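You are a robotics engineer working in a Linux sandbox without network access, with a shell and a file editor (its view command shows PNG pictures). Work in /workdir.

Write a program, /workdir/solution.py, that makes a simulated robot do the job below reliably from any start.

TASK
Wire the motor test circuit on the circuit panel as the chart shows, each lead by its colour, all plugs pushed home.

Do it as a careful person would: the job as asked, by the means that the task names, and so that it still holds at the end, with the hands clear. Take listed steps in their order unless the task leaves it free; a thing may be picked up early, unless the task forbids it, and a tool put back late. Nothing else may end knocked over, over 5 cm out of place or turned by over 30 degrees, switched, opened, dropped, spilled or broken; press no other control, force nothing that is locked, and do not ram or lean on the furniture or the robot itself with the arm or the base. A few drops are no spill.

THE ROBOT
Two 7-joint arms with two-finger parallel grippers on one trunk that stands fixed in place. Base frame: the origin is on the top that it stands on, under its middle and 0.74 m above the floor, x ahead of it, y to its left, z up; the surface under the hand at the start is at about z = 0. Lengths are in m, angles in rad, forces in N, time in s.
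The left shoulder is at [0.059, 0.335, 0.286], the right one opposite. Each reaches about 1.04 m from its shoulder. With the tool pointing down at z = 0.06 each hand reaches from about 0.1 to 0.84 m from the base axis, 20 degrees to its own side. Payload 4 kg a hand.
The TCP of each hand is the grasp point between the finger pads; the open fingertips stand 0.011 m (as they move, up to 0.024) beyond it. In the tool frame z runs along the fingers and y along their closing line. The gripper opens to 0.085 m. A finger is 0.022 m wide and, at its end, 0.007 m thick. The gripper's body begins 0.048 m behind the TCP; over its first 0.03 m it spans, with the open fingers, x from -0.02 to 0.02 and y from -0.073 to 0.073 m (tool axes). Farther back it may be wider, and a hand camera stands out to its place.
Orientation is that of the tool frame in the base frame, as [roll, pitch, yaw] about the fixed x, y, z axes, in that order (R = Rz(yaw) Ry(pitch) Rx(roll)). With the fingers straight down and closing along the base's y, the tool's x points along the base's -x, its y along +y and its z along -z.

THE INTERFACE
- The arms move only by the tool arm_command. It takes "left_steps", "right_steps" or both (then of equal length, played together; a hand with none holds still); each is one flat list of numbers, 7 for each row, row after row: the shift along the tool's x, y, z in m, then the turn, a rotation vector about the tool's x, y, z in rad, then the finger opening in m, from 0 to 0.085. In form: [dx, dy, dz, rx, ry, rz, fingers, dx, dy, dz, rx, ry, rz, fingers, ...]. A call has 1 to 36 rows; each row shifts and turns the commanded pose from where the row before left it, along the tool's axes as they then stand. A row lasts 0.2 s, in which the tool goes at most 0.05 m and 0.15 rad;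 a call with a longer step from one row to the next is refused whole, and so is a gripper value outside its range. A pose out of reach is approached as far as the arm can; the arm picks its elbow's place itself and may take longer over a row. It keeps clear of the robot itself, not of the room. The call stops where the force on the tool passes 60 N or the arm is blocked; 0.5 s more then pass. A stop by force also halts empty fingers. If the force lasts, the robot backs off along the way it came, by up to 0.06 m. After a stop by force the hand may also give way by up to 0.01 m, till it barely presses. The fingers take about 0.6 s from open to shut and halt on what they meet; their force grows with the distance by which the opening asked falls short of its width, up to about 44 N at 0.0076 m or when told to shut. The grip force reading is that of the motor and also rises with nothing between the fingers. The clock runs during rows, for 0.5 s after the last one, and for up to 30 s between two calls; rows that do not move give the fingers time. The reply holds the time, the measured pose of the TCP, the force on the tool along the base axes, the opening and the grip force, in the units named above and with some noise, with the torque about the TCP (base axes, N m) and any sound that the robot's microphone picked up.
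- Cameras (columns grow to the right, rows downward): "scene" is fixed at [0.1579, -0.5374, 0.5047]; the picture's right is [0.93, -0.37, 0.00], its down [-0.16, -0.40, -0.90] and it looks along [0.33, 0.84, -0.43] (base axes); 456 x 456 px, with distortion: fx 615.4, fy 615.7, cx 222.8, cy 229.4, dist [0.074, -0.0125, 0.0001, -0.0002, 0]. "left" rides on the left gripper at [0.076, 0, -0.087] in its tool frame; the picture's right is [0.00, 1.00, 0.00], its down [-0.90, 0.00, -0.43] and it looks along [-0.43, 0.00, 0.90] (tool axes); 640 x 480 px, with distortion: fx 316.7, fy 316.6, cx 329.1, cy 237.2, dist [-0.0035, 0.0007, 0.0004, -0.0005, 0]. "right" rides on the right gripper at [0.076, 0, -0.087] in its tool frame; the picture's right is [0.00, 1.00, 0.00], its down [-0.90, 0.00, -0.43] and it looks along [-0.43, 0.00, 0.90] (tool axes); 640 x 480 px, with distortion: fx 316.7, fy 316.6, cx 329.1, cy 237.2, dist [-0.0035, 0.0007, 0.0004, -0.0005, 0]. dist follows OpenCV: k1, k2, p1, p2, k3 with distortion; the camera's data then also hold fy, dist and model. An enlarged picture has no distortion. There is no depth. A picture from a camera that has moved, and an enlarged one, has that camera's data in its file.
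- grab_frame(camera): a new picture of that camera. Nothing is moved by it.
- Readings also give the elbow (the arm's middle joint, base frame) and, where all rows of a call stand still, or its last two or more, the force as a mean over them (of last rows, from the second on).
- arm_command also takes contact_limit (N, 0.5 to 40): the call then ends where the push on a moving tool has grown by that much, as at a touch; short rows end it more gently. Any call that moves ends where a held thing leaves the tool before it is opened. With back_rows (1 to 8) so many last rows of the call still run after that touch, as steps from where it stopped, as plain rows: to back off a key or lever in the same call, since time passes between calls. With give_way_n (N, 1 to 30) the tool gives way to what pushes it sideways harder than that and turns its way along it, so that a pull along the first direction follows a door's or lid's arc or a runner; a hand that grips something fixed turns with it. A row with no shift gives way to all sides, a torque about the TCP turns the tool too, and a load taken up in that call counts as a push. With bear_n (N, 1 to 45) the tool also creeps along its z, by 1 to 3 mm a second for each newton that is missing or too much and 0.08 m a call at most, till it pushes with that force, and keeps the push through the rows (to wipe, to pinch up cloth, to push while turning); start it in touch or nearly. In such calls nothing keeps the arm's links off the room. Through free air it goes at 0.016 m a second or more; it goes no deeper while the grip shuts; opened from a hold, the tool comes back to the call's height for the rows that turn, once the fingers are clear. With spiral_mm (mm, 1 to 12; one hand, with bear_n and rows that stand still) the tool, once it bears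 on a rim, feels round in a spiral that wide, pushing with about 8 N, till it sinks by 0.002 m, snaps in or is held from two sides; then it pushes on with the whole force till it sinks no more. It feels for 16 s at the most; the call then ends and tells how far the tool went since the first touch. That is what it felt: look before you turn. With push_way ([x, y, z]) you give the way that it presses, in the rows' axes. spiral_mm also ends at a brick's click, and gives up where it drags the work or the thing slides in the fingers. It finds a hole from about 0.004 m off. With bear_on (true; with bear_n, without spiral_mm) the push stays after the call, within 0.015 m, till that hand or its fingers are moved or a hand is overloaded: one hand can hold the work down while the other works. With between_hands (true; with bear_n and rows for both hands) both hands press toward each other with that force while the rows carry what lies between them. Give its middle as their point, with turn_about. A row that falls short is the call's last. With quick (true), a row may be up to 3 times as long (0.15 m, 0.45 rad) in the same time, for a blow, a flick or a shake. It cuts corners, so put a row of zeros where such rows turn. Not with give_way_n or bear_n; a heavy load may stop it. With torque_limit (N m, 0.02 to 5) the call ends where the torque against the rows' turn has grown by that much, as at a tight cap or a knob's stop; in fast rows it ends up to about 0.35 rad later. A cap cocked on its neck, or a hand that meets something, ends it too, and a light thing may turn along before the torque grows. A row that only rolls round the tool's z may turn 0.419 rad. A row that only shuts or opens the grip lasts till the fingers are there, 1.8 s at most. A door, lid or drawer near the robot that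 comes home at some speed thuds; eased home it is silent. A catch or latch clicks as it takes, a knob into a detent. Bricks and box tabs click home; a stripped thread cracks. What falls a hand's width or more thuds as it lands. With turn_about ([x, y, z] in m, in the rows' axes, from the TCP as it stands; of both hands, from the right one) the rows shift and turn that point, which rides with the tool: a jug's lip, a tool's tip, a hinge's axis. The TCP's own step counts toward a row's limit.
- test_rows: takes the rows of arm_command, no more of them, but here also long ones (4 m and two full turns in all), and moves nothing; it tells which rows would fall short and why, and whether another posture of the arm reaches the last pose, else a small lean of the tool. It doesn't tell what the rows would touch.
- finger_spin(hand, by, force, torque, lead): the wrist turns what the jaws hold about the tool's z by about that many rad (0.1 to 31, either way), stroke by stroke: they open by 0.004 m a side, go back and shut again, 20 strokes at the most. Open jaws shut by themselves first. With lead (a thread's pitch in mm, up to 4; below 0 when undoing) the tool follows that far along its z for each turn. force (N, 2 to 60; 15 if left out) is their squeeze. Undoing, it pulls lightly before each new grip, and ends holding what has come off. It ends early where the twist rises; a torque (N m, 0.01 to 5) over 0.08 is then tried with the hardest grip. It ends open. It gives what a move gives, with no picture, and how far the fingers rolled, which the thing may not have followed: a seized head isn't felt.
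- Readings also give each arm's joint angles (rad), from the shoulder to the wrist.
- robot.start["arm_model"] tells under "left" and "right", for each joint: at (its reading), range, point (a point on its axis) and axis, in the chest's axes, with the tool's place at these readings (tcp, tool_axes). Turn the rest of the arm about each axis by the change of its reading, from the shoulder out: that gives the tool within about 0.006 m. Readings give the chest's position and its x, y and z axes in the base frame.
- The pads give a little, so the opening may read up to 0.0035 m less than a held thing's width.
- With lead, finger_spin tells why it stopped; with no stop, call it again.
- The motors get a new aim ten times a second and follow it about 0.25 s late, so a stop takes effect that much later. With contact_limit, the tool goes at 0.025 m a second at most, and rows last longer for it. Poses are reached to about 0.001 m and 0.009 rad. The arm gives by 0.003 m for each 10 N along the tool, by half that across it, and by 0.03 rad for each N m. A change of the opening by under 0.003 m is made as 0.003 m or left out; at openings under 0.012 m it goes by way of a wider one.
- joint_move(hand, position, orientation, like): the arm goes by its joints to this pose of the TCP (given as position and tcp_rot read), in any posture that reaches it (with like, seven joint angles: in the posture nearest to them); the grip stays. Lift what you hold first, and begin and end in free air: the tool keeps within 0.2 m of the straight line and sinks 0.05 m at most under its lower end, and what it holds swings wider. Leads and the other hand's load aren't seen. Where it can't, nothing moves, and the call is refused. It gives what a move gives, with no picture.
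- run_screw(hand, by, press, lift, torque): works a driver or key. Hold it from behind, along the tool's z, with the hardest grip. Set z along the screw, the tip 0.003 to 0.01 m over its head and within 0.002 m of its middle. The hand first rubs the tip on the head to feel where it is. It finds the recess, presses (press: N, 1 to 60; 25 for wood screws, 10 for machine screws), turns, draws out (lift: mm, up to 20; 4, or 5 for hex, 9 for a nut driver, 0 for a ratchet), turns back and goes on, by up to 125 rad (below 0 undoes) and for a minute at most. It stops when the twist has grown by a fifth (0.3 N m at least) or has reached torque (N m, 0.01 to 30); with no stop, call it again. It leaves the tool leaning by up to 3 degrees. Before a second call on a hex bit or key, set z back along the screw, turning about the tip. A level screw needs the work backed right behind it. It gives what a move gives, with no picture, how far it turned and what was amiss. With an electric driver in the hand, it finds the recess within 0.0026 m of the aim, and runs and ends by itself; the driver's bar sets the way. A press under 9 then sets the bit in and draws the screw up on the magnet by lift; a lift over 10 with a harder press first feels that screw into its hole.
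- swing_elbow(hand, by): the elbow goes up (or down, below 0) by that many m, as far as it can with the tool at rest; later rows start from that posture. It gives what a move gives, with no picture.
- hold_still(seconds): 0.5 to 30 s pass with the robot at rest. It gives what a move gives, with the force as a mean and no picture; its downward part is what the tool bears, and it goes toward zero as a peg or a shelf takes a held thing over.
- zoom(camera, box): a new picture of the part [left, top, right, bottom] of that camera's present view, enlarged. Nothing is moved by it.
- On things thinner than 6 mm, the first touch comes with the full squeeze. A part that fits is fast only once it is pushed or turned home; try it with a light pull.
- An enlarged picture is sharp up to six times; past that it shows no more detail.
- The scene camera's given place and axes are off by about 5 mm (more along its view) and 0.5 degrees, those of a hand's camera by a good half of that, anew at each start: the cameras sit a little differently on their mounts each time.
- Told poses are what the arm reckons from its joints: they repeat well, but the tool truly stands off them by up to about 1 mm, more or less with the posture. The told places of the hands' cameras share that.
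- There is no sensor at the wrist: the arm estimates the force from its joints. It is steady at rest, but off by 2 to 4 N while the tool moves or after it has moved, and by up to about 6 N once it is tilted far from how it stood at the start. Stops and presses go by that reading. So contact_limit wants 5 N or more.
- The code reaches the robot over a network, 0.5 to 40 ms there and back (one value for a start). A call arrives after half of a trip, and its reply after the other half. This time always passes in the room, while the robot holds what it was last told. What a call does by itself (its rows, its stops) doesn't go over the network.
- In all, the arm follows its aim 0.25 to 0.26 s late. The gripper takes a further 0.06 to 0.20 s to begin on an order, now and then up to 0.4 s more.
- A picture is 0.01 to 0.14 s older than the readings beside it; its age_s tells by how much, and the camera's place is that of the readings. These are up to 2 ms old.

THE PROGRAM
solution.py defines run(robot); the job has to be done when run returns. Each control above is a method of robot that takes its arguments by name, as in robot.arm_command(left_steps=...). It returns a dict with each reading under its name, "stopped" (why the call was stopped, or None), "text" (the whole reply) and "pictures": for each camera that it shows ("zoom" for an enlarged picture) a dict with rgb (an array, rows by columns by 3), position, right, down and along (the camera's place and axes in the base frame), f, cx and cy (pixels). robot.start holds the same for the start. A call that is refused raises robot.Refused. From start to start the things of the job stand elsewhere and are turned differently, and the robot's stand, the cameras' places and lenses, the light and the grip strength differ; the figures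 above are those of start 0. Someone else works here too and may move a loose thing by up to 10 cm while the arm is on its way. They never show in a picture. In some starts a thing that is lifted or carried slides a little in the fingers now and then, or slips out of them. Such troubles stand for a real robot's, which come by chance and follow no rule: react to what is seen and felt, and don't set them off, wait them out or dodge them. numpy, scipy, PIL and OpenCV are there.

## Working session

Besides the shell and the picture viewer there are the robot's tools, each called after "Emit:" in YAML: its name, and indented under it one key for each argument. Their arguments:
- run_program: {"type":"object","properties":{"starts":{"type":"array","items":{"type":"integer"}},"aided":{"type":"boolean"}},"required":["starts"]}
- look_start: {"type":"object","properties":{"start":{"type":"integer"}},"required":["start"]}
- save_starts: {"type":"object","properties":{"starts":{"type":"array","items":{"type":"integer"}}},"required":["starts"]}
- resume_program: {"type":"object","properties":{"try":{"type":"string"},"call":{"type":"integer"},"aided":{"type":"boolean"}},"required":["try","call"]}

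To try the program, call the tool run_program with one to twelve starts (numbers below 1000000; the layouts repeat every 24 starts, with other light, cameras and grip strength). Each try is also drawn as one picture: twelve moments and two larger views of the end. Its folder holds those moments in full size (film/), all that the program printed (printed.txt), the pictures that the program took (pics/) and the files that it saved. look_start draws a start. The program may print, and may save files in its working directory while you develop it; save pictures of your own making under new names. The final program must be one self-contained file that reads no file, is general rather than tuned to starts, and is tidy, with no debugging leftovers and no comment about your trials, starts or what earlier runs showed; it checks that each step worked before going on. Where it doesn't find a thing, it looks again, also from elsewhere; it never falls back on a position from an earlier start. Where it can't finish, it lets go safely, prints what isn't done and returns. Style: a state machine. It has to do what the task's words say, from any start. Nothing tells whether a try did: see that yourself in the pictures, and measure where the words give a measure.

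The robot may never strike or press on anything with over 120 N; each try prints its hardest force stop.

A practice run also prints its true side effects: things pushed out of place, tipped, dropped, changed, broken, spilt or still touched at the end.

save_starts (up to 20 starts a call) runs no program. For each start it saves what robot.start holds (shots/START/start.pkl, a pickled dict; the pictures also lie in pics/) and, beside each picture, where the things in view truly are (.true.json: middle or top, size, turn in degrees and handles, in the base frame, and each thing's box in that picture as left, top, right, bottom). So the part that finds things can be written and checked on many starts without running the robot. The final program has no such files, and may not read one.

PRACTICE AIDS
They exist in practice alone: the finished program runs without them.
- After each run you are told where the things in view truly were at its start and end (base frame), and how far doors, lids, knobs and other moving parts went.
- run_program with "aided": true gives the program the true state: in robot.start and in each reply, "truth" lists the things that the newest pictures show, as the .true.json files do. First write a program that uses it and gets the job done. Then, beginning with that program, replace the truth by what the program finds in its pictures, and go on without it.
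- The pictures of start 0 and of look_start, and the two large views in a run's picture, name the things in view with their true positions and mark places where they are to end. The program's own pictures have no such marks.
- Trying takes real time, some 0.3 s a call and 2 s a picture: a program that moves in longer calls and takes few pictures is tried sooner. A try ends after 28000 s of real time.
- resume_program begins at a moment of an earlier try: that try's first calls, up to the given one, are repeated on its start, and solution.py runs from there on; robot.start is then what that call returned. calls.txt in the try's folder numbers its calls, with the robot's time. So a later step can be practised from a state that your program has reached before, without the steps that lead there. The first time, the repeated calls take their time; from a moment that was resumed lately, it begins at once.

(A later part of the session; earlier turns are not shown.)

```bash
cd /workdir; ls; ls src tmp runs; wc -l src/*.py; cat src/a_geometry.py
```

```text
exp1.py
exp2.py
exp3.py
exp4.py
exp5.py
exp6.py
exp7.py
exp8.py
lib0.py
pics
runs
shots
solution.py
src
start0
tmp
runs:
002_start1
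004_start0
005_start0
006_start0
007_start0
008_start0
009_start0
010_start0
010_start11
010_start19
010_start21
010_start5
010_start9
011_start0

src:
a_geometry.py
b_arm.py
c_vision.py
d_rig.py

tmp:
a.png
b.png
chart.py
col.py
ho.py
ho2.py
ik.py
left.png
m0.png
m1.png
m2.png
m3.png
m35.png
m4.png
m5.png
mont.py
rect.py
right.png
scene.png
sheet.py
starts.py
survey.py
t1.py
t2.py
views.py
  165 src/a_geometry.py
  142 src/b_arm.py
  292 src/c_vision.py
  181 src/d_rig.py
  780 total
"""Wire the motor test circuit as the chart shows.

A plug lies flat but has to go in upright, so one hand picks it up by the front of
its sleeve, and the other takes it over from behind and pushes it into its socket.
"""
import itertools
from dataclasses import dataclass, field

import cv2
import numpy as np
from scipy.optimize import least_squares
from scipy.spatial.transform import Rotation

MM = 0.001
UP = np.array([0.0, 0.0, 1.0])
OTHER = {"left": "right", "right": "left"}

# The panel, in its own axes: x to its right, y to its far edge, z up from the table.
PANEL_HALF = np.array([0.136, 0.099])
FACE = 0.040
PARTS = ("BATTERY", "SWITCH", "LAMP", "BUZZER", "METER", "MOTOR")
SOCKETS = {
    f"{part} {('12' if part == 'SWITCH' else '+-')[pole]}": np.array(
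        [0.0861 * (index % 3 - 1) + 0.034 * (pole - 0.5), (0.031, -0.061)[index // 3], FACE])
    for index, part in enumerate(PARTS) for pole in (0, 1)}
COLLAR = 0.0075
# Middle and half size of the part that belongs to each pair of sockets.
PART_PLACES = MM * np.array([(-86, 68, 30, 17), (0, 68, 16, 10), (86, 68, 8, 8),
                             (-86, -24, 13, 13), (0, -24, 27, 18), (86, -24, 17, 17)])

# The chart is a leaning card with a drawing of the panel; its origin is under its middle.
CHART_WIDTH, CHART_LENGTH, CHART_SLOPE = 0.42, 0.30, np.radians(62)
DRAWING_MIDDLE, DRAWING_SCALE = np.array([-0.0592, 0.1442, 0]), 1.106

PIN, PLUG_BODY, SLEEVE = 0.016, 0.035, 0.011
FINGERTIP = 0.024


class Trouble(Exception):
    """A step did not work."""


# ---------------------------------------------------------------- geometry

def unit(vector):
    return vector / np.linalg.norm(vector, axis=-1, keepdims=True)


def heading(degrees, down=0.0):
    """The direction with this azimuth that points so many degrees downward."""
    a, b = np.radians(degrees), np.radians(down)
    return np.array([np.cos(a) * np.cos(b), np.sin(a) * np.cos(b), -np.sin(b)])


def azimuth(vector):
    return np.degrees(np.arctan2(vector[1], vector[0]))


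def angle_between(a, b):
    return np.degrees(np.arccos(np.clip(unit(a) @ unit(b), -1, 1)))


def frame(origin, z, x):
    """The pose at origin with this z axis, and with its x axis as near to x as it can be."""
    z = unit(np.asarray(z, float))
    x = unit(x - z * (z @ x))
    pose = np.eye(4)
    pose[:3] = np.column_stack([x, np.cross(z, x), z, origin])
    return pose


def motion(shift=(0, 0, 0), turn=(0, 0, 0)):
    pose = np.eye(4)
    pose[:3, :3] = cv2.Rodrigues(np.asarray(turn, float))[0]
    pose[:3, 3] = shift
    return pose


def on_table(x, y, yaw):
    return motion((x, y, 0), (0, 0, yaw))


def shifted(pose, offset):
    moved = pose.copy()
    moved[:3, 3] += offset
    return moved


def inverse(pose):
    return np.linalg.inv(pose)


def place(pose, points):
    return np.asarray(points) @ pose[:3, :3].T + pose[:3, 3]


def turn_of(matrix):
    return Rotation.from_matrix(matrix).as_rotvec()


def gap(a, b):
    """Distance and angle (rad) between two poses."""
    cosine = (np.trace(a[:3, :3].T @ b[:3, :3]) - 1) / 2
    return np.linalg.norm(a[:3, 3] - b[:3, 3]), np.arccos(np.clip(cosine, -1, 1))


def box_distance(points, boxes):
    """Signed distance from each point to the nearest of the boxes, given as (low, high)."""
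    points = points[..., None, :]
    out = np.maximum(boxes[:, 0] - points, points - boxes[:, 1])
    return (np.linalg.norm(np.maximum(out, 0), axis=-1) + np.minimum(out.max(-1), 0)).min(-1)


def segment_distance(points, a, b):
    share = np.clip((points - a) @ (b - a) / ((b - a) @ (b - a)), 0, 1)
    return np.linalg.norm(points - a - share[..., None] * (b - a), axis=-1)


def box_points(boxes, spacing):
    """Points along the edges of the boxes."""
    found = []
    for low, high in boxes:
        counts = np.ceil((high - low) / spacing).astype(int) + 1
        grid = np.stack(np.meshgrid(*map(np.linspace, low, high, counts)), -1).reshape(-1, 3)
        found.append(grid[(np.isclose(grid, low) | np.isclose(grid, high)).sum(1) >= 2])
    return np.vstack(found)


def tilt_and_yaw(pose):
    """A tool's orientation as a tilt from straight down, and a yaw before that tilt."""
    z = pose[:3, 2]
    axis = np.cross(-UP, z)
    tilt = axis * np.arctan2(np.linalg.norm(axis), -z[2]) / max(np.linalg.norm(axis), 1e-9)
    return tilt, np.radians(azimuth(Rotation.from_rotvec(-tilt).apply(pose[:3, 0])))


def sweep(start, end, pace=0.04, long_way=False):
    """Poses, one for each row, that lead straight from start to end and ease in and out."""
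    (tilt0, yaw0), (tilt1, yaw1) = tilt_and_yaw(start), tilt_and_yaw(end)
    yaw = (yaw1 - yaw0 + np.pi) % (2 * np.pi) - np.pi
    if long_way:
        yaw -= np.copysign(2 * np.pi, yaw)
    rows = max(gap(start, end)[0] / pace, np.hypot(yaw, np.linalg.norm(tilt1 - tilt0)) / 0.125)
    steps = np.r_[0.5, np.ones(int(rows)), 0.5] if rows > 1 else np.ones(1)
    share = (np.cumsum(steps) / steps.sum())[:, None]
    turns = (Rotation.from_rotvec(tilt0 + share * (tilt1 - tilt0))
             * Rotation.from_rotvec((yaw0 + share * yaw) * UP))
    poses = np.tile(np.eye(4), (len(share), 1, 1))
    poses[:, :3, :3] = turns.as_matrix() @ np.diag([1.0, -1.0, -1.0])
    poses[:, :3, 3] = start[:3, 3] + share * (end[:3, 3] - start[:3, 3])
    return list(poses)


def climb(score, start, spread, rounds=12, crowd=120):
    """The parameters near start at which score, a function of many of them at once, is highest."""
    noise = np.random.default_rng(0).standard_normal((rounds, crowd // 2, len(start)))
    middle, cover = np.array(start, float), np.diag(np.square(spread))
    for draws in noise:
        steps = np.vstack([draws, -draws]) @ np.linalg.cholesky(cover).T
        best = steps[np.argsort(-score(middle + steps))[:crowd // 7]]
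        middle = middle + best.mean(0)
        cover = 0.8 * best.T @ best / len(best) + 0.2 * cover
    return middle, score(middle[None])[0]
```

```bash
cd /workdir; cat src/b_arm.py
```

```text
# ---------------------------------------------------------------- the robot's body and the room

CAMERA = frame((0.0756, 0, -0.0865), (-0.4304, 0, 0.9026), np.array([0.0, 1.0, 0.0]))
FINGER_BOXES = 4


def gripper_boxes(opening):
    """The gripper in tool axes; the first boxes are the fingers."""
    half, spread = opening / 2 / MM, 0.13 * (opening / MM - 11)
    boxes = [((-x, min(side * (half + inner), side * (half + outer)), back),
              (x, max(side * (half + inner), side * (half + outer)), front))
             for x, inner, outer, back, front in
             ((11, 0, 7, -13.5, 24), (8, 7, 14, -13.5, 18), (14, 0, 30, -35, -13.5))
             for side in (-1, 1)]
    boxes += [((-17, -53 - spread, -50), (17, 53 + spread, -35)),
              ((-17, -63 - spread, -75), (17, 63 + spread, -50)),
              ((-20, -43, -100), (20, 43, -48)), ((-38, -38, -170), (38, 38, -100)),
              ((-53, -17, -118), (-30, 17, -82)), ((61, -14, -114), (97, 14, -82)),
              ((30, -45, -163), (76, 45, -133))]
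    return np.array(boxes) * MM


NARROW = 0.021
HAND_BOXES = gripper_boxes(NARROW)
FINGER_POINTS = box_points(HAND_BOXES[:FINGER_BOXES], 0.011)
HAND_POINTS = box_points(HAND_BOXES[FINGER_BOXES:], 0.045)
LINK_RADIUS = 0.047


class Arm:
    """The kinematics of one arm."""

    def __init__(self, model, chest):
        self.at = np.array(model["at"])
        self.low, self.high = np.array(model["range"]).T
        self.points = place(chest, model["point"])
        self.axes = unit(np.array(model["axis"]) @ chest[:3, :3].T)
        x, _, z = np.array(model["tool_axes"])
        self.tool = chest @ frame(model["tcp"], z, x)
        self.skew = np.cross(self.axes[:, None], -np.eye(3))
        self.skew_twice = self.skew @ self.skew

    def forward(self, joints):
        """The tool's pose, and a point on each joint's axis and that axis."""
        change = (joints - self.at)[:, None, None]
        links = np.tile(np.eye(4), (8, 1, 1))
        links[1:, :3, :3] += np.sin(change) * self.skew + (1 - np.cos(change)) * self.skew_twice
        links[1:, :3, 3] = self.points - (links[1:, :3, :3] @ self.points[..., None])[..., 0]
        for index in range(2, 8):
            links[index] = links[index - 1] @ links[index]
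        turns = links[:7, :3, :3]
        points = (turns @ self.points[..., None])[..., 0] + links[:7, :3, 3]
        return links[7] @ self.tool, points, (turns @ self.axes[..., None])[..., 0]

    def follow(self, joints, poses):
        """The last joint angles and the skeletons along these poses; None if the arm can't."""
        skeletons = []
        tool, points, axes = self.forward(joints)
        margin = min(0.07, (joints - self.low).min() - 0.01, (self.high - joints).min() - 0.01)
        for pose in poses:
            before = joints
            for _ in range(3):
                error = np.r_[pose[:3, 3] - tool[:3, 3],
                              cv2.Rodrigues(pose[:3, :3] @ tool[:3, :3].T)[0].ravel()]
                jacobian = np.vstack([np.cross(axes, tool[:3, 3] - points).T, axes.T])
                joints = joints + jacobian.T @ np.linalg.solve(
                    jacobian @ jacobian.T + 1e-5 * np.eye(6), error)
                tool, points, axes = self.forward(joints)
            if (np.linalg.norm(pose[:3, 3] - tool[:3, 3]) > MM or joints[3] < 0.3
                    or np.abs(joints - before).max() > 0.6
                    or (joints < self.low + margin).any() or (joints > self.high - margin).any()):
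                return None
            skeletons.append(self.skeleton(tool, points))
        return joints, np.array(skeletons)

    @staticmethod
    def skeleton(tool, points):
        """Points along the links, from the shoulder to the gripper's flange."""
        knots = (points[1], points[3], points[5], place(tool, (0, 0, -0.15)))
        parts = [np.linspace(a, b, n, endpoint=False) for a, b, n in zip(knots, knots[1:], (7, 6, 4))]
        return np.vstack(parts + [knots[-1]])

    def within_reach(self, pose):
        return 0.25 < np.linalg.norm(place(pose, (0, 0, -0.31)) - self.points[1]) < 0.72


@dataclass
class Stance:
    """How an arm stands."""
    hand: str
    joints: np.ndarray
    pose: np.ndarray
    skeleton: np.ndarray


PANEL_BOX = np.array([[[*-PANEL_HALF, -0.1], [*PANEL_HALF, FACE]]])
PART_BOXES = np.array([[(x - a, y - b, 0), (x + a, y + b, FACE + 0.016)] for x, y, a, b in PART_PLACES])
CHART_FACE = motion(turn=(CHART_SLOPE, 0, 0))
PANEL_FACE = motion(FACE * UP)


@dataclass
class Room:
    """What is known of the things that the robot has to keep clear of."""
    panel: np.ndarray = None
    chart: np.ndarray = None
    walls: dict = field(default_factory=dict)

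    def socket(self, name):
        return place(self.panel, SOCKETS[name])

    def wall_distance(self, name, points):
        normal, offset = self.walls[name]
        return offset - points @ normal

    def ground_distance(self, points):
        """Distance to the table and the panel."""
        distance = points[..., 2]
        if self.panel is not None and distance.min() < 0.14:
            local = place(inverse(self.panel), points)
            distance = np.minimum(distance, box_distance(local, PANEL_BOX))
            distance = np.minimum(distance, box_distance(local, PART_BOXES) - 0.003)
        return distance

    def chart_distance(self, points):
        local = place(inverse(self.chart @ CHART_FACE), points)
        above = points[..., 2] - CHART_LENGTH * np.sin(CHART_SLOPE)
        return np.max([local[..., 2], np.abs(local[..., 0]) - CHART_WIDTH / 2, above], axis=0)

    def side_distance(self, points):
        """Distance to the robot's mast, the chart, the walls and the shelf on the back wall."""
        distances = [segment_distance(points, np.zeros(3), np.array([-0.13, 0, 1.0])) - 0.06]
        distances += [self.wall_distance(name, points) for name in self.walls]
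        if self.chart is not None:
            distances.append(self.chart_distance(points))
        if len(self.walls) == 2:
            beyond = np.array([self.wall_distance("back", points) - 0.31, 0.63 - points[..., 2],
                               0.52 - self.wall_distance("left", points)])
            distances.append(np.linalg.norm(np.maximum(beyond, 0), axis=0) + np.minimum(beyond.max(0), 0))
        return np.min(distances, axis=0)
```

```bash
cd /workdir; cat src/c_vision.py
```

```text
# ---------------------------------------------------------------- pictures

# Hue, half the range of hue, and saturation of each lead.
COLOURS = {"red": (2, 19, 0.62), "yellow": (46, 19, 0.68), "green": (134, 22, 0.5), "blue": (222, 17, 0.6)}


class Camera:
    """A camera at one place, and the boxes that hide things from it."""

    def __init__(self, pose, screens, focus=317.0, middle=(329, 237), size=(640, 480)):
        self.pose, self.screens = pose, screens
        self.focus, self.middle, self.size = focus, np.array(middle), np.array(size)

    @property
    def eye(self):
        return self.pose[:3, 3]

    def project(self, points):
        seen = (points - self.eye) @ self.pose[:3, :3]
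        return self.middle + self.focus * seen[..., :2] / np.maximum(seen[..., 2:], MM)

    def at_height(self, pixels, height):
        flat = (pixels - self.middle) / self.focus
        ray = np.concatenate([flat, np.ones_like(flat[..., :1])], -1) @ self.pose[:3, :3].T
        return self.eye + ray * (height - self.eye[2]) / np.minimum(ray[..., 2:], -0.01)

    def pixel_size(self, point):
        return np.maximum((point - self.eye) @ self.pose[:3, 2], 0.02) / self.focus

    def shows(self, points):
        """Which of the points are in the picture and not hidden."""
        pixels = self.project(points)
        seen = ((pixels > 1) & (pixels < self.size - 2)).all(-1)
        for pose, boxes in self.screens:
            eye = place(inverse(pose), self.eye)
            rays = place(inverse(pose), points) - eye + 1e-9
            for low, high in boxes - eye:
                if (low > 0).any() or (high < 0).any():
                    a, b = low / rays, high / rays
                    enter, leave = np.minimum(a, b).max(-1), np.maximum(a, b).min(-1)
                    seen &= (enter > leave) | (enter > 1) | (leave < 0)
        return seen


class View(Camera):
    """A picture with its camera; mount corrects the camera's told place."""

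    def __init__(self, picture, mount, screens):
        self.rgb = picture["rgb"].astype(np.float32)
        self.told = frame(picture["position"], picture["along"], np.array(picture["right"]))
        super().__init__(self.told @ mount, screens, picture["f"], (picture["cx"], picture["cy"]),
                         self.rgb.shape[1::-1])
        self.whiteness = self.rgb.min(-1)
        self.tints = {}

    def sample(self, image, points):
        """The image's values at rows and columns of points; zero outside the picture."""
        return cv2.remap(image, self.project(points).astype(np.float32), None, cv2.INTER_LINEAR)

    def in_sight(self):
        """For each pixel, whether it looks past the grippers."""
        pixels = np.stack(np.meshgrid(*(np.arange(2, n, 5.0) for n in self.size)), -1)
        flat = (pixels - self.middle) / self.focus
        points = place(self.pose, 0.2 * np.concatenate([flat, np.ones_like(flat[..., :1])], -1))
        return cv2.resize(self.shows(points).astype(np.float32), tuple(self.size))

    def tint(self, colour, blur=1.0):
        """For each pixel, from 0 to 1, how much it has of a lead's colour."""
        if colour not in self.tints:
            hue, width, full = COLOURS[colour]
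            smooth = cv2.GaussianBlur(self.rgb, (0, 0), 0.7)
            h, s, v = cv2.split(cv2.cvtColor(smooth, cv2.COLOR_RGB2HSV))
            gate = np.exp(-np.square(np.square(((h - hue + 180) % 360 - 180) / width)))
            self.tints[colour] = np.clip((s * v / (v + 5) - 0.12) / (full - 0.12), 0, 1) * gate
        return cv2.GaussianBlur(self.tints[colour], (0, 0), max(blur, 0.5))


def grid(xs, ys):
    x, y = np.meshgrid(xs, ys)
    return np.stack([x, y, np.zeros_like(x)], -1)


# ---------------------------------------------------------------- walls, panel and chart

def find_wall(view, facing, offsets, span):
    """The straight foot of a wall as (normal, offset), or None.

    It lies across the azimuth facing, somewhere within offsets, and is looked for within span.
    """
    distances = np.arange(*offsets, 0.003)
    points = grid(distances, np.arange(*span, 0.006))
    sight, best = view.in_sight(), (0.035, None)
    for direction in facing + np.arange(-6, 6.1, 0.75):
        line = place(on_table(0, 0, np.radians(direction)), points)
        shade = np.log(view.sample(view.rgb, line) + 5)
        step = shade[:, 3:] - shade[:, :-3]
        seen = view.sample(sight, line) > 0.99
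        seen = seen[:, 3:] & seen[:, :-3]
        usable = seen.sum(0) > 22
        if usable.any():
            step = np.nanmedian(np.where(seen[..., None], step, np.nan)[:, usable], axis=0)
            strength = np.abs(step.mean(1)) + 4 * step.std(1)
            if strength.max() > best[0]:
                best = strength.max(), (heading(direction), distances[:-3][usable][strength.argmax()])
    return best[1]


class Pattern:
    """The light and dark places of a flat face that is fixed to a thing on the table."""

    STEP = 0.003

    def __init__(self, face, low, high, marks):
        self.face = face
        self.points = grid(*(np.arange(a, b, self.STEP) for a, b in zip(low, high)))
        fine = grid(*(np.arange(3 * n) * MM + a - MM for a, n in zip(low, self.points.shape[1::-1])))
        shade = np.full(fine.shape[:2], 0.62, np.float32)
        for x, y, half_x, half_y, value in marks:
            shade[(np.abs(fine[..., 0] - x) < half_x) & (np.abs(fine[..., 1] - y) < half_y)] = value
        shade = cv2.resize(shade, self.points.shape[1::-1], interpolation=cv2.INTER_AREA)
        self.detail = self.detail_of(shade, np.ones_like(shade))

    @staticmethod
    def detail_of(shade, seen):
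        sharp, soft = (cv2.GaussianBlur(shade * seen, (0, 0), blur)
                       / (cv2.GaussianBlur(seen, (0, 0), blur) + 1e-6) for blur in (0.9, 6))
        return (sharp / (soft + 1e-6) - 1) * seen

    def search(self, view, poses, reach):
        """The best match and its pose, sliding within the face by up to reach from each pose."""
        low, high = self.points[0, 0, :2] - reach, self.points[-1, -1, :2] + reach
        points = grid(*(np.arange(a, b + MM, self.STEP) for a, b in zip(low, high)))
        blur = 0.4 * self.STEP / view.pixel_size(poses[len(poses) // 2][:3, 3])
        image = np.dstack([cv2.GaussianBlur(view.whiteness, (0, 0), max(blur, 0.5)), view.in_sight()])
        best = -1, None
        for pose in poses:
            shade, seen = cv2.split(view.sample(image, place(pose @ self.face, points)))
            detail = self.detail_of(shade, (seen > 0.99).astype(np.float32))
            detail += 0.01 * np.resize(np.float32([1, -1, 0]), detail.shape)
            match = cv2.matchTemplate(detail, self.detail, cv2.TM_CCOEFF_NORMED)
            row, column = np.unravel_index(match.argmax(), match.shape)
            if match.max() > best[0]:
                slide = self.face[:3, :3] @ (points[row, column] - self.points[0, 0])
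                best = match.max(), pose @ motion(slide * (1, 1, 0))
        return best


def drawing_marks(middle, scale):
    """The sockets and the names under them, as they stand on the panel and on the chart."""
    marks = [(x, y, 0.0066, 0.0066, 0.6 if "SWITCH" in name else 0.3) for name, (x, y, _) in SOCKETS.items()]
    marks += [(x, (0.012, -0.080)[index // 3], 0.0045 * len(part), 0.005, 0.65)
              for index, (part, (x, *_)) in enumerate(zip(PARTS, PART_PLACES))]
    return [(middle[0] + scale * x, middle[1] + scale * y, scale * a, scale * b, value)
            for x, y, a, b, value in marks]


PANEL_PATTERN = Pattern(PANEL_FACE, -PANEL_HALF - 0.008, PANEL_HALF + 0.008, [
    (0, 0, *PANEL_HALF, 0.4), (0, 0, *PANEL_HALF - 0.003, 1), *drawing_marks((0, 0), 1),
    *((*part, 0.3) for part in PART_PLACES), (*PART_PLACES[4] - (0, 0, 0.003, 0.003), 1.3)])
CHART_PATTERN = Pattern(CHART_FACE, (-0.21, 0.01), (0.21, 0.255), [
    (0, 0.15, 0.22, 0.15, 1), *drawing_marks(DRAWING_MIDDLE, DRAWING_SCALE),
    *((0.101, y, 0.0064, 0.0224, 0.25) for y in 0.058 + 0.0573 * np.arange(4)),
    *((0.155, y, 0.04, 0.006, 0.65) for y in 0.046 + 0.028 * np.arange(8))])


def find_discs(view, face, middles, radius, reach=0.005):
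    """Where the discs that should be near these middles on a face are in the picture; NaN if unsure."""
    step = 0.25 * MM
    count = int((radius + reach) / step) + 9
    patch = grid(*[np.arange(-count, count + 1) * step] * 2)
    out = (np.linalg.norm(patch, axis=-1) - radius) / (0.55 * MM)
    kernel = out * np.exp(-out ** 2 / 2)
    kernel = np.where(kernel > 0, kernel / kernel[kernel > 0].sum(), -kernel / kernel[kernel < 0].sum())
    ring = np.array([heading(a) for a in range(0, 360, 10)]) * [[[radius - MM]], [[radius + MM]]]
    found = np.full((len(middles), 2), np.nan)
    for index, middle in enumerate(middles):
        if not view.shows(place(face, middle + ring[1])).all():
            continue
        shade = view.sample(view.whiteness, place(face, middle + patch))
        fit = cv2.filter2D(shade, -1, kernel)
        near = np.where(np.linalg.norm(patch, axis=-1) < reach, fit, -np.inf)
        row, column = np.unravel_index(near.argmax(), near.shape)
        spot = middle + patch[row, column]
        for axis, (a, b, c) in enumerate((fit[row, column - 1:column + 2], fit[row - 1:row + 2, column])):
            spot[axis] += step * np.clip((c - a) / (4 * b - 2 * a - 2 * c + 1e-6), -1, 1)
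        inner, outer = view.sample(view.whiteness, place(face, spot + ring))
        if (outer - inner).min() > 0.05 * np.median(outer) and outer.min() > 0.7 * np.median(outer):
            found[index] = view.project(place(face, spot))
    return found


def fit_pose(view, pose, points, pixels):
    """The pose on the table that brings a thing's points to these pixels; None if they disagree."""
    good = ~np.isnan(pixels[:, 0])
    if good.sum() < 3 or np.ptp(points[good], axis=0).max() < 0.05:
        return None
    size = view.pixel_size(pose[:3, 3]) / MM

    def misses(change):
        return size * (view.project(place(pose @ on_table(*change), points[good])) - pixels[good]).ravel()

    fit = least_squares(misses, np.zeros(3), loss="soft_l1", f_scale=0.5, x_scale=0.01)
    return pose @ on_table(*fit.x) if np.median(np.abs(fit.fun)) < 0.9 else None


SOCKET_POINTS = np.array(list(SOCKETS.values()))
DOT_POINTS = DRAWING_MIDDLE + DRAWING_SCALE * SOCKET_POINTS * (1, 1, 0)


def turned(pose, degrees):
    return [pose @ on_table(0, 0, np.radians(each)) for each in degrees]


def search_panel(view, near=None):
    """The panel's rough pose from anywhere on the table or from near a pose, or None."""
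    if near is None:
        _, near = PANEL_PATTERN.search(view, turned(on_table(0.3, 0.05, -np.pi / 2), range(-60, 61, 5)),
                                       (0.4, 0.33))
    match, pose = PANEL_PATTERN.search(view, turned(near, np.arange(-3, 3.1, 1)), 0.021)
    return pose if match > 0.4 else None


def panel_collars(view, pose):
    return find_discs(view, pose, SOCKET_POINTS, COLLAR)


def locate_panel(view, last=None):
    """The panel's exact pose from its sockets, or None."""
    if last is not None:
        pose = fit_pose(view, last, SOCKET_POINTS, panel_collars(view, last))
        if pose is not None:
            return pose
    rough = search_panel(view)
    return None if rough is None else fit_pose(view, rough, SOCKET_POINTS, panel_collars(view, rough))


def search_chart(view):
    """The chart's rough pose, or None."""
    poses = [on_table(0, 0, np.radians(yaw)) @ motion((0, offset, 0))
             for yaw in range(-110, -69, 5) for offset in np.arange(0.34, 0.66, 0.012)]
    _, near = CHART_PATTERN.search(view, poses, (0.45, 0.003))
    poses = [pose @ motion((0, offset, 0)) for pose in turned(near, np.arange(-4, 4.1, 1))
             for offset in np.arange(-0.012, 0.0121, 0.003)]
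    match, pose = CHART_PATTERN.search(view, poses, (0.021, 0.003))
    return pose if match > 0.35 else None


def read_chart(view, chart):
    """For each lead's colour the names of its two sockets, or None.

    A socket in use is drawn as a dot of the lead's colour with a light ring round it.
    """
    face = chart @ CHART_FACE
    circle = np.array([heading(a) for a in range(0, 360, 15)])
    spots = grid(*[np.arange(-0.005, 0.0051, 0.0005)] * 2).reshape(-1, 1, 3)
    tints = {colour: view.tint(colour) for colour in COLOURS}
    wiring = {colour: [] for colour in COLOURS}
    for name, dot in zip(SOCKETS, DOT_POINTS):
        if not view.shows(place(face, dot + 0.007 * circle)).all():
            return None
        core, ring, rim, card = (view.sample(view.whiteness, place(face, dot + spots + radius * circle))
                                 for radius in (0.003, 0.0054, 0.0071, 0.0095))
        best = (card - rim - core).mean(1).argmax()
        if np.median(ring[best] - core[best]) > 0.2 * np.median(card[best]):
            inside = place(face, dot + spots[best] + 0.002 * circle)[None]
            amounts = {colour: view.sample(tint, inside).mean() for colour, tint in tints.items()}
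            colour = max(amounts, key=amounts.get)
            if amounts[colour] < 0.4:
                return None
            wiring[colour].append(name)
    return wiring if all(len(ends) == 2 for ends in wiring.values()) else None


def calibrate(sightings, panel):
    """The hands' camera mounts and the panel's pose from (hand, view, collar pixels) sightings."""
    def unpack(x):
        mounts = {hand: motion(x[6 * i:6 * i + 3], x[6 * i + 3:6 * i + 6]) for i, hand in enumerate(OTHER)}
        return mounts, panel @ on_table(*x[12:])

    def misses(x):
        mounts, pose = unpack(x)
        out = [0.2 * x[:12] / np.tile(np.repeat([0.003, 0.006], 3), 2)]
        for hand, view, pixels in sightings:
            view.pose, good = view.told @ mounts[hand], ~np.isnan(pixels[:, 0])
            points = place(pose, SOCKET_POINTS[good])
            out.append(((view.project(points) - pixels[good]) * view.pixel_size(points)[:, None] / MM).ravel())
        return np.concatenate(out)

    fit = least_squares(misses, np.zeros(15), loss="soft_l1", f_scale=0.4, x_scale=0.003)
    return (*unpack(fit.x), np.sqrt(np.mean(fit.fun[12:] ** 2)))
```

```bash
cd /workdir; cat src/d_rig.py; cat exp7.py; cat tmp/t1.py
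```

```text
# ---------------------------------------------------------------- moving

class Rig:
    """The robot's controls, with checks, and paths that keep clear of the room."""

    def __init__(self, robot, room):
        self.robot, self.room, self.reading = robot, room, robot.start
        x, _, z = np.array(self.reading["chest axes"])
        chest = frame(self.reading["chest position"], z, x)
        self.arms = {hand: Arm(self.reading["arm_model"][hand], chest) for hand in OTHER}
        self.opening = {hand: min(self.width(hand), 0.085) for hand in OTHER}
        self.mount = {hand: np.eye(4) for hand in OTHER}

    def pose(self, hand):
        pose = motion(self.reading[f"{hand}_position"])
        pose[:3, :3] = Rotation.from_euler("xyz", self.reading[f"{hand}_tcp_rot"]).as_matrix()
        return pose

    def width(self, hand):
        return self.reading[f"{hand}_gripper_width"]

    def force(self, hand):
        return np.array(self.reading[f"{hand}_force"])

    def stance(self, hand):
        joints = np.array(self.reading[f"{hand}_joint angles"])
        tool, points, _ = self.arms[hand].forward(joints)
        return Stance(hand, joints, self.pose(hand), Arm.skeleton(tool, points))

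    def command(self, hand, steps, **options):
        """Play rows of six numbers with the hand's opening; gives the reason of a stop."""
        for first in range(0, len(steps), 36):
            rows = [float(v) for step in steps[first:first + 36] for v in (*step, self.opening[hand])]
            try:
                self.reading = self.robot.arm_command(**{f"{hand}_steps": rows}, **options)
            except self.robot.Refused as refusal:
                raise Trouble(f"the {hand} hand's move was refused: {refusal}") from refusal
            if self.reading["stopped"]:
                return self.reading["stopped"]
        return None

    def play(self, hand, poses, **options):
        """Lead the tool through these poses; gives the reason of a stop."""
        chain = [self.pose(hand), *poses, poses[-1]]
        steps = [inverse(a) @ b for a, b in zip(chain, chain[1:])]
        return self.command(hand, [(*s[:3, 3], *turn_of(s[:3, :3])) for s in steps], **options)

    def move(self, hand, poses, **options):
        """Play a path that has to be followed to its end."""
        stopped = self.play(hand, poses, **options)
        distance, angle = gap(self.pose(hand), poses[-1])
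        if stopped or distance > 0.006 or angle > 0.05:
            raise Trouble(f"the {hand} hand did not arrive ({stopped or 'it fell short'})")

    def line(self, hand, target, pace=0.04, **options):
        self.move(hand, sweep(self.pose(hand), target, pace), **options)

    def trim(self, hand, target):
        """Take out what is left of the way to a pose that has to be exact."""
        distance, angle = gap(self.pose(hand), target)
        if distance > 0.5 * MM or angle > 0.008:
            self.line(hand, target, 0.01)

    def go(self, hand, target):
        """Travel through free air."""
        found = self.route(self.stance(hand), target, self.stance(OTHER[hand]))
        if not found:
            self.raise_elbow(hand)
            found = self.route(self.stance(hand), target, self.stance(OTHER[hand]))
        if not found:
            raise Trouble(f"the {hand} hand has no free way")
        self.move(hand, found[0])

    def grip(self, hand, opening):
        self.opening[hand] = opening
        self.command(hand, [np.zeros(6)] * 2)

    def raise_elbow(self, hand):
        """Undo the elbow's drift to the side."""
        shoulder, elbow, wrist = self.stance(hand).skeleton[[0, 7, 13]]
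        if abs((elbow - shoulder) @ unit(np.cross(wrist - shoulder, UP))) > 0.06:
            try:
                self.reading = self.robot.swing_elbow(hand=hand, by=0.2)
            except self.robot.Refused:
                pass

    def look(self, hand, points=None, margin=0.0):
        """A picture from a hand's camera, enlarged to the part that shows these points."""
        box = np.array([0, 0, 640, 480])
        if points is not None:
            seen = place(inverse(self.pose(hand) @ CAMERA @ self.mount[hand]), points).reshape(-1, 3)
            depth = np.maximum(seen[:, 2:], 0.02)
            pixels, reach = (329, 237) + 317 * seen[:, :2] / depth, 317 * margin / depth
            low, high = np.clip([(pixels - reach).min(0), (pixels + reach).max(0)], 0, box[2:])
            size = box[2:] * max(((high - low) / box[2:]).max(), 1 / 6)
            low = np.clip((low + high - size) / 2, 0, box[2:] - size)
            box = np.r_[low, low + size]
        reply = self.robot.zoom(camera=hand, box=[int(round(edge)) for edge in box])
        screens = [(self.pose(each), gripper_boxes(self.width(each))) for each in OTHER]
        return View(reply["pictures"]["zoom"], self.mount[hand], screens)

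    def clearance(self, poses, other, floor):
        """For each pose, how far the gripper is from coming too near anything.

        It has to stay floor above the table; with no floor it may all but touch the
        table, the panel and the other gripper.
        """
        poses = np.array(poses)
        points = np.vstack([FINGER_POINTS, HAND_POINTS]) @ poses[:, :3, :3].transpose(0, 2, 1)
        points += poses[:, None, :3, 3]
        is_finger = np.arange(points.shape[1]) < len(FINGER_POINTS)
        room = self.room
        free = np.minimum(room.side_distance(points) - np.where(is_finger, 0.008, 0.014),
                          room.ground_distance(points) - np.where(is_finger, 0.0005, 0.008))
        if floor:
            free = np.minimum(free, points[..., 2] - floor)
        if other is not None:
            reach = np.linalg.norm(points[:, :, None] - other.skeleton, axis=-1).min(-1)
            free = np.minimum(free, reach - LINK_RADIUS - 0.015)
            if np.linalg.norm(poses[:, :3, 3] - other.pose[:3, 3], axis=1).min() < 0.4:
                reach = box_distance(place(inverse(other.pose), points), HAND_BOXES[FINGER_BOXES:])
                free = np.minimum(free, reach - (0.02 if floor else 0.002))
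        return free.min(1)

    def trace(self, stance, poses, other, floor=None):
        """How the arm stands after these poses, or None if it can't follow them safely."""
        arm = self.arms[stance.hand]
        if not all(map(arm.within_reach, poses[1::3] + poses[-1:])):
            return None
        free = self.clearance([stance.pose, *poses], other, floor)
        if free[-1] < 0 or free.min() < min(free[0] - MM, 0):
            return None
        followed = arm.follow(stance.joints, poses)
        if not followed:
            return None
        joints, skeletons = followed
        links = np.concatenate([stance.skeleton[None], skeletons])[:, 2:]
        free = np.minimum(self.room.side_distance(links), self.room.ground_distance(links)) - 0.02
        if other is not None:
            reach = np.linalg.norm(links[:, :, None] - other.skeleton, axis=-1).min(-1)
            free = np.minimum(free, reach - LINK_RADIUS - 0.03)
            reach = box_distance(place(inverse(other.pose), links), HAND_BOXES)
            free = np.minimum(free, reach - 0.015)
        free = free.min(1) - LINK_RADIUS
        if free[-1] < 0 or free.min() < min(free[0] - MM, 0):
            return None
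        return Stance(stance.hand, joints, poses[-1], skeletons[-1])

    def route(self, stance, target, other, leash=None):
        """A path through free air and the stance at its end, or None.

        With a leash, a point and a length, the tool stays so near to that point.
        """
        start = stance.pose
        floor = min(0.11, start[2, 3] - 0.05, target[2, 3] - 0.05)
        if not self.arms[stance.hand].within_reach(target) or self.clearance([target], other, floor) < 0:
            return None
        outward = unit((start[:3, 3] + target[:3, 3] - 2 * self.arms[stance.hand].points[1]) * (1, 1, 0))
        aside = unit(self.arms[stance.hand].points[1] * (0, 1, 0))
        detours = (0 * UP, 0.08 * UP, 0.05 * UP + 0.08 * outward, 0.05 * UP - 0.08 * outward,
                   0.05 * UP - 0.1 * aside, 0.05 * UP + 0.1 * aside)
        for long_way, detour in itertools.product((False, True), detours):
            poses = sweep(start, target, 0.032 if detour.any() else 0.04, long_way)
            if detour.any():
                if len(poses) < 9:
                    continue
                bulge = np.minimum(1.3 * np.sin(np.linspace(0, np.pi, len(poses) + 1)[1:]), 1)
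                poses = [shifted(pose, share * detour) for pose, share in zip(poses, bulge)]
            places = np.array([start, *poses])[:, :3, 3]
            if np.linalg.norm(np.diff(places, axis=0), axis=1).max() > 0.049:
                continue
            if leash:
                reach = np.linalg.norm(places - leash[0], axis=1)
                if reach.max() > max(leash[1], reach[0]):
                    continue
            end = self.trace(stance, poses, other, floor)
            if end:
                return poses, end
        return None


def aimed(eye, target, top):
    along = unit(np.asarray(target, float) - eye)
    return frame(eye, along, np.cross(along, top)) @ inverse(CAMERA)
def run(robot):
    import pickle,time
    room=Room(); rig=Rig(robot,room); out={}
    T={t['name']:t for t in robot.start['truth']}
    room.panel=on_table(*T['circuit panel']['centre'][:2],np.radians(T['circuit panel']['yaw']))
    room.chart=on_table(*T['wiring chart']['centre'][:2],np.radians(T['wiring chart']['yaw']))
    def snap(name,hand,pts=None,m=0):
        v=rig.look(hand,pts,m); out[name]=dict(rgb=v.rgb.astype(np.uint8),position=v.told[:3,3],right=v.told[:3,0],along=v.told[:3,2],f=v.focus,cx=v.middle[0],cy=v.middle[1],screens=v.screens)
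    for h in OTHER:
        rig.opening[h]=NARROW
        p=rig.pose(h); rig.line(h,frame((0.3,p[1,3],0.38),-UP,heading(180)))
        snap('s_'+h,h)
    c=room.panel[:3,3]+FACE*UP; S=np.array([room.socket(n) for n in SOCKETS])
    cc=place(room.chart,(-0.05,-0.048,0.135))
    def go(h,T):
        try: rig.go(h,T); return True
        except Trouble as e: print(h,e); return False
    if go('right',aimed(cc+[-0.3,0,0.2],cc,-UP)): snap('chart','right',place(room.chart,[(-.21,-.0965,0),(.21,-.0965,0),(-.21,0,.265),(.21,0,.265)]),0.02)
    for h in('right','left'):
        for i,(a,off) in enumerate(((180,0.03),(90,0.06),(0,0.06)) if h=='right' else ((90,0.1),(0,0.08),(-90,0.0))):
            eye=c+off*heading(a)+0.27*UP
            if go(h,aimed(eye,c+0.03*heading(a+180),heading(a))): snap(f'cal_{h}{i}',h,S,0.015)
        if h=='right': go(h,frame((0.33,c[1]-0.2,0.33),-UP,heading(0)))
    go('left',frame((0.40,c[1]+0.34,0.36),-UP,heading(0))); snap('w_left','left')
    go('right',frame((0.34,c[1],0.31),-UP,heading(0))); snap('w_right','right')
    print(rig.reading['t'])
    pickle.dump((out,robot.start['truth']),open('views.pkl','wb'))
import pickle,sys,json,time,glob
exec(''.join(open(f).read() for f in sorted(glob.glob('src/[abc]*.py'))))
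np.set_printoptions(precision=3,suppress=True,linewidth=200)
def tp(s,h):
    T=motion(s[h+'_position']); T[:3,:3]=Rotation.from_euler('xyz',s[h+'_tcp_rot']).as_matrix(); return T
def err(p,q):
    if p is None: return None
    d=inverse(q)@p; return np.r_[d[:2,3]*1000,azimuth(d[:3,0])].round(1)
def truth(T):
    return on_table(*T['circuit panel']['centre'][:2],np.radians(T['circuit panel']['yaw'])),on_table(*T['wiring chart']['centre'][:2],np.radians(T['wiring chart']['yaw']))@motion((0,-0.0965,0))
if __name__=='__main__':
  for i in range(24):
    s=pickle.load(open(f'shots/{i}/start.pkl','rb'))
    T={t['name']:t for c in('left','right','scene') for t in json.load(open(f'shots/{i}/pics/000_{c}.true.json'))['things']}
    P,C=truth(T); sc=[(tp(s,h),gripper_boxes(0.085)) for h in OTHER]
    L,R=(View(s['pictures'][h],np.eye(4),sc) for h in OTHER); t=time.time()
    lw=find_wall(L,90,(0.38,1.0),(-0.62,-0.1)); bw=find_wall(L,0,(0.55,0.95),(lw[1]-0.35,lw[1]-0.02)) if lw else None
    print(i,[w and (round(azimuth(w[0]),1),round(w[1],3)) for w in(lw,bw)],'chartx %.3f'%C[0,3],err(search_panel(R),P),err(search_chart(R),C),'%.1fs'%(time.time()-t))
  for r in('010_start19','010_start5','010_start11'):
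    out,tr=pickle.load(open(f'runs/{r}/views.pkl','rb')); P,C=truth({t['name']:t for t in tr})
    V={k:View(v,np.eye(4),v['screens']) for k,v in out.items()}
    c=search_chart(V['chart']); print(r,err(c,C),read_chart(V['chart'],c))
    S=[]
    for k,v in V.items():
        if k.startswith('cal'):
            p=search_panel(v,P); px=panel_collars(v,p); S.append((k[4:-1],v,px)); print(k,err(p,P),(~np.isnan(px[:,0])).sum())
    m,p,rms=calibrate(S,P); print(err(p,P),rms,[(m[h][:3,3]*1000,np.degrees(turn_of(m[h][:3,:3]))) for h in m])
    for k in('s_left','s_right','w_left','w_right'):
        v=View(out[k],m[k[2:]],out[k]['screens']); print(k,err(locate_panel(v),p))
```

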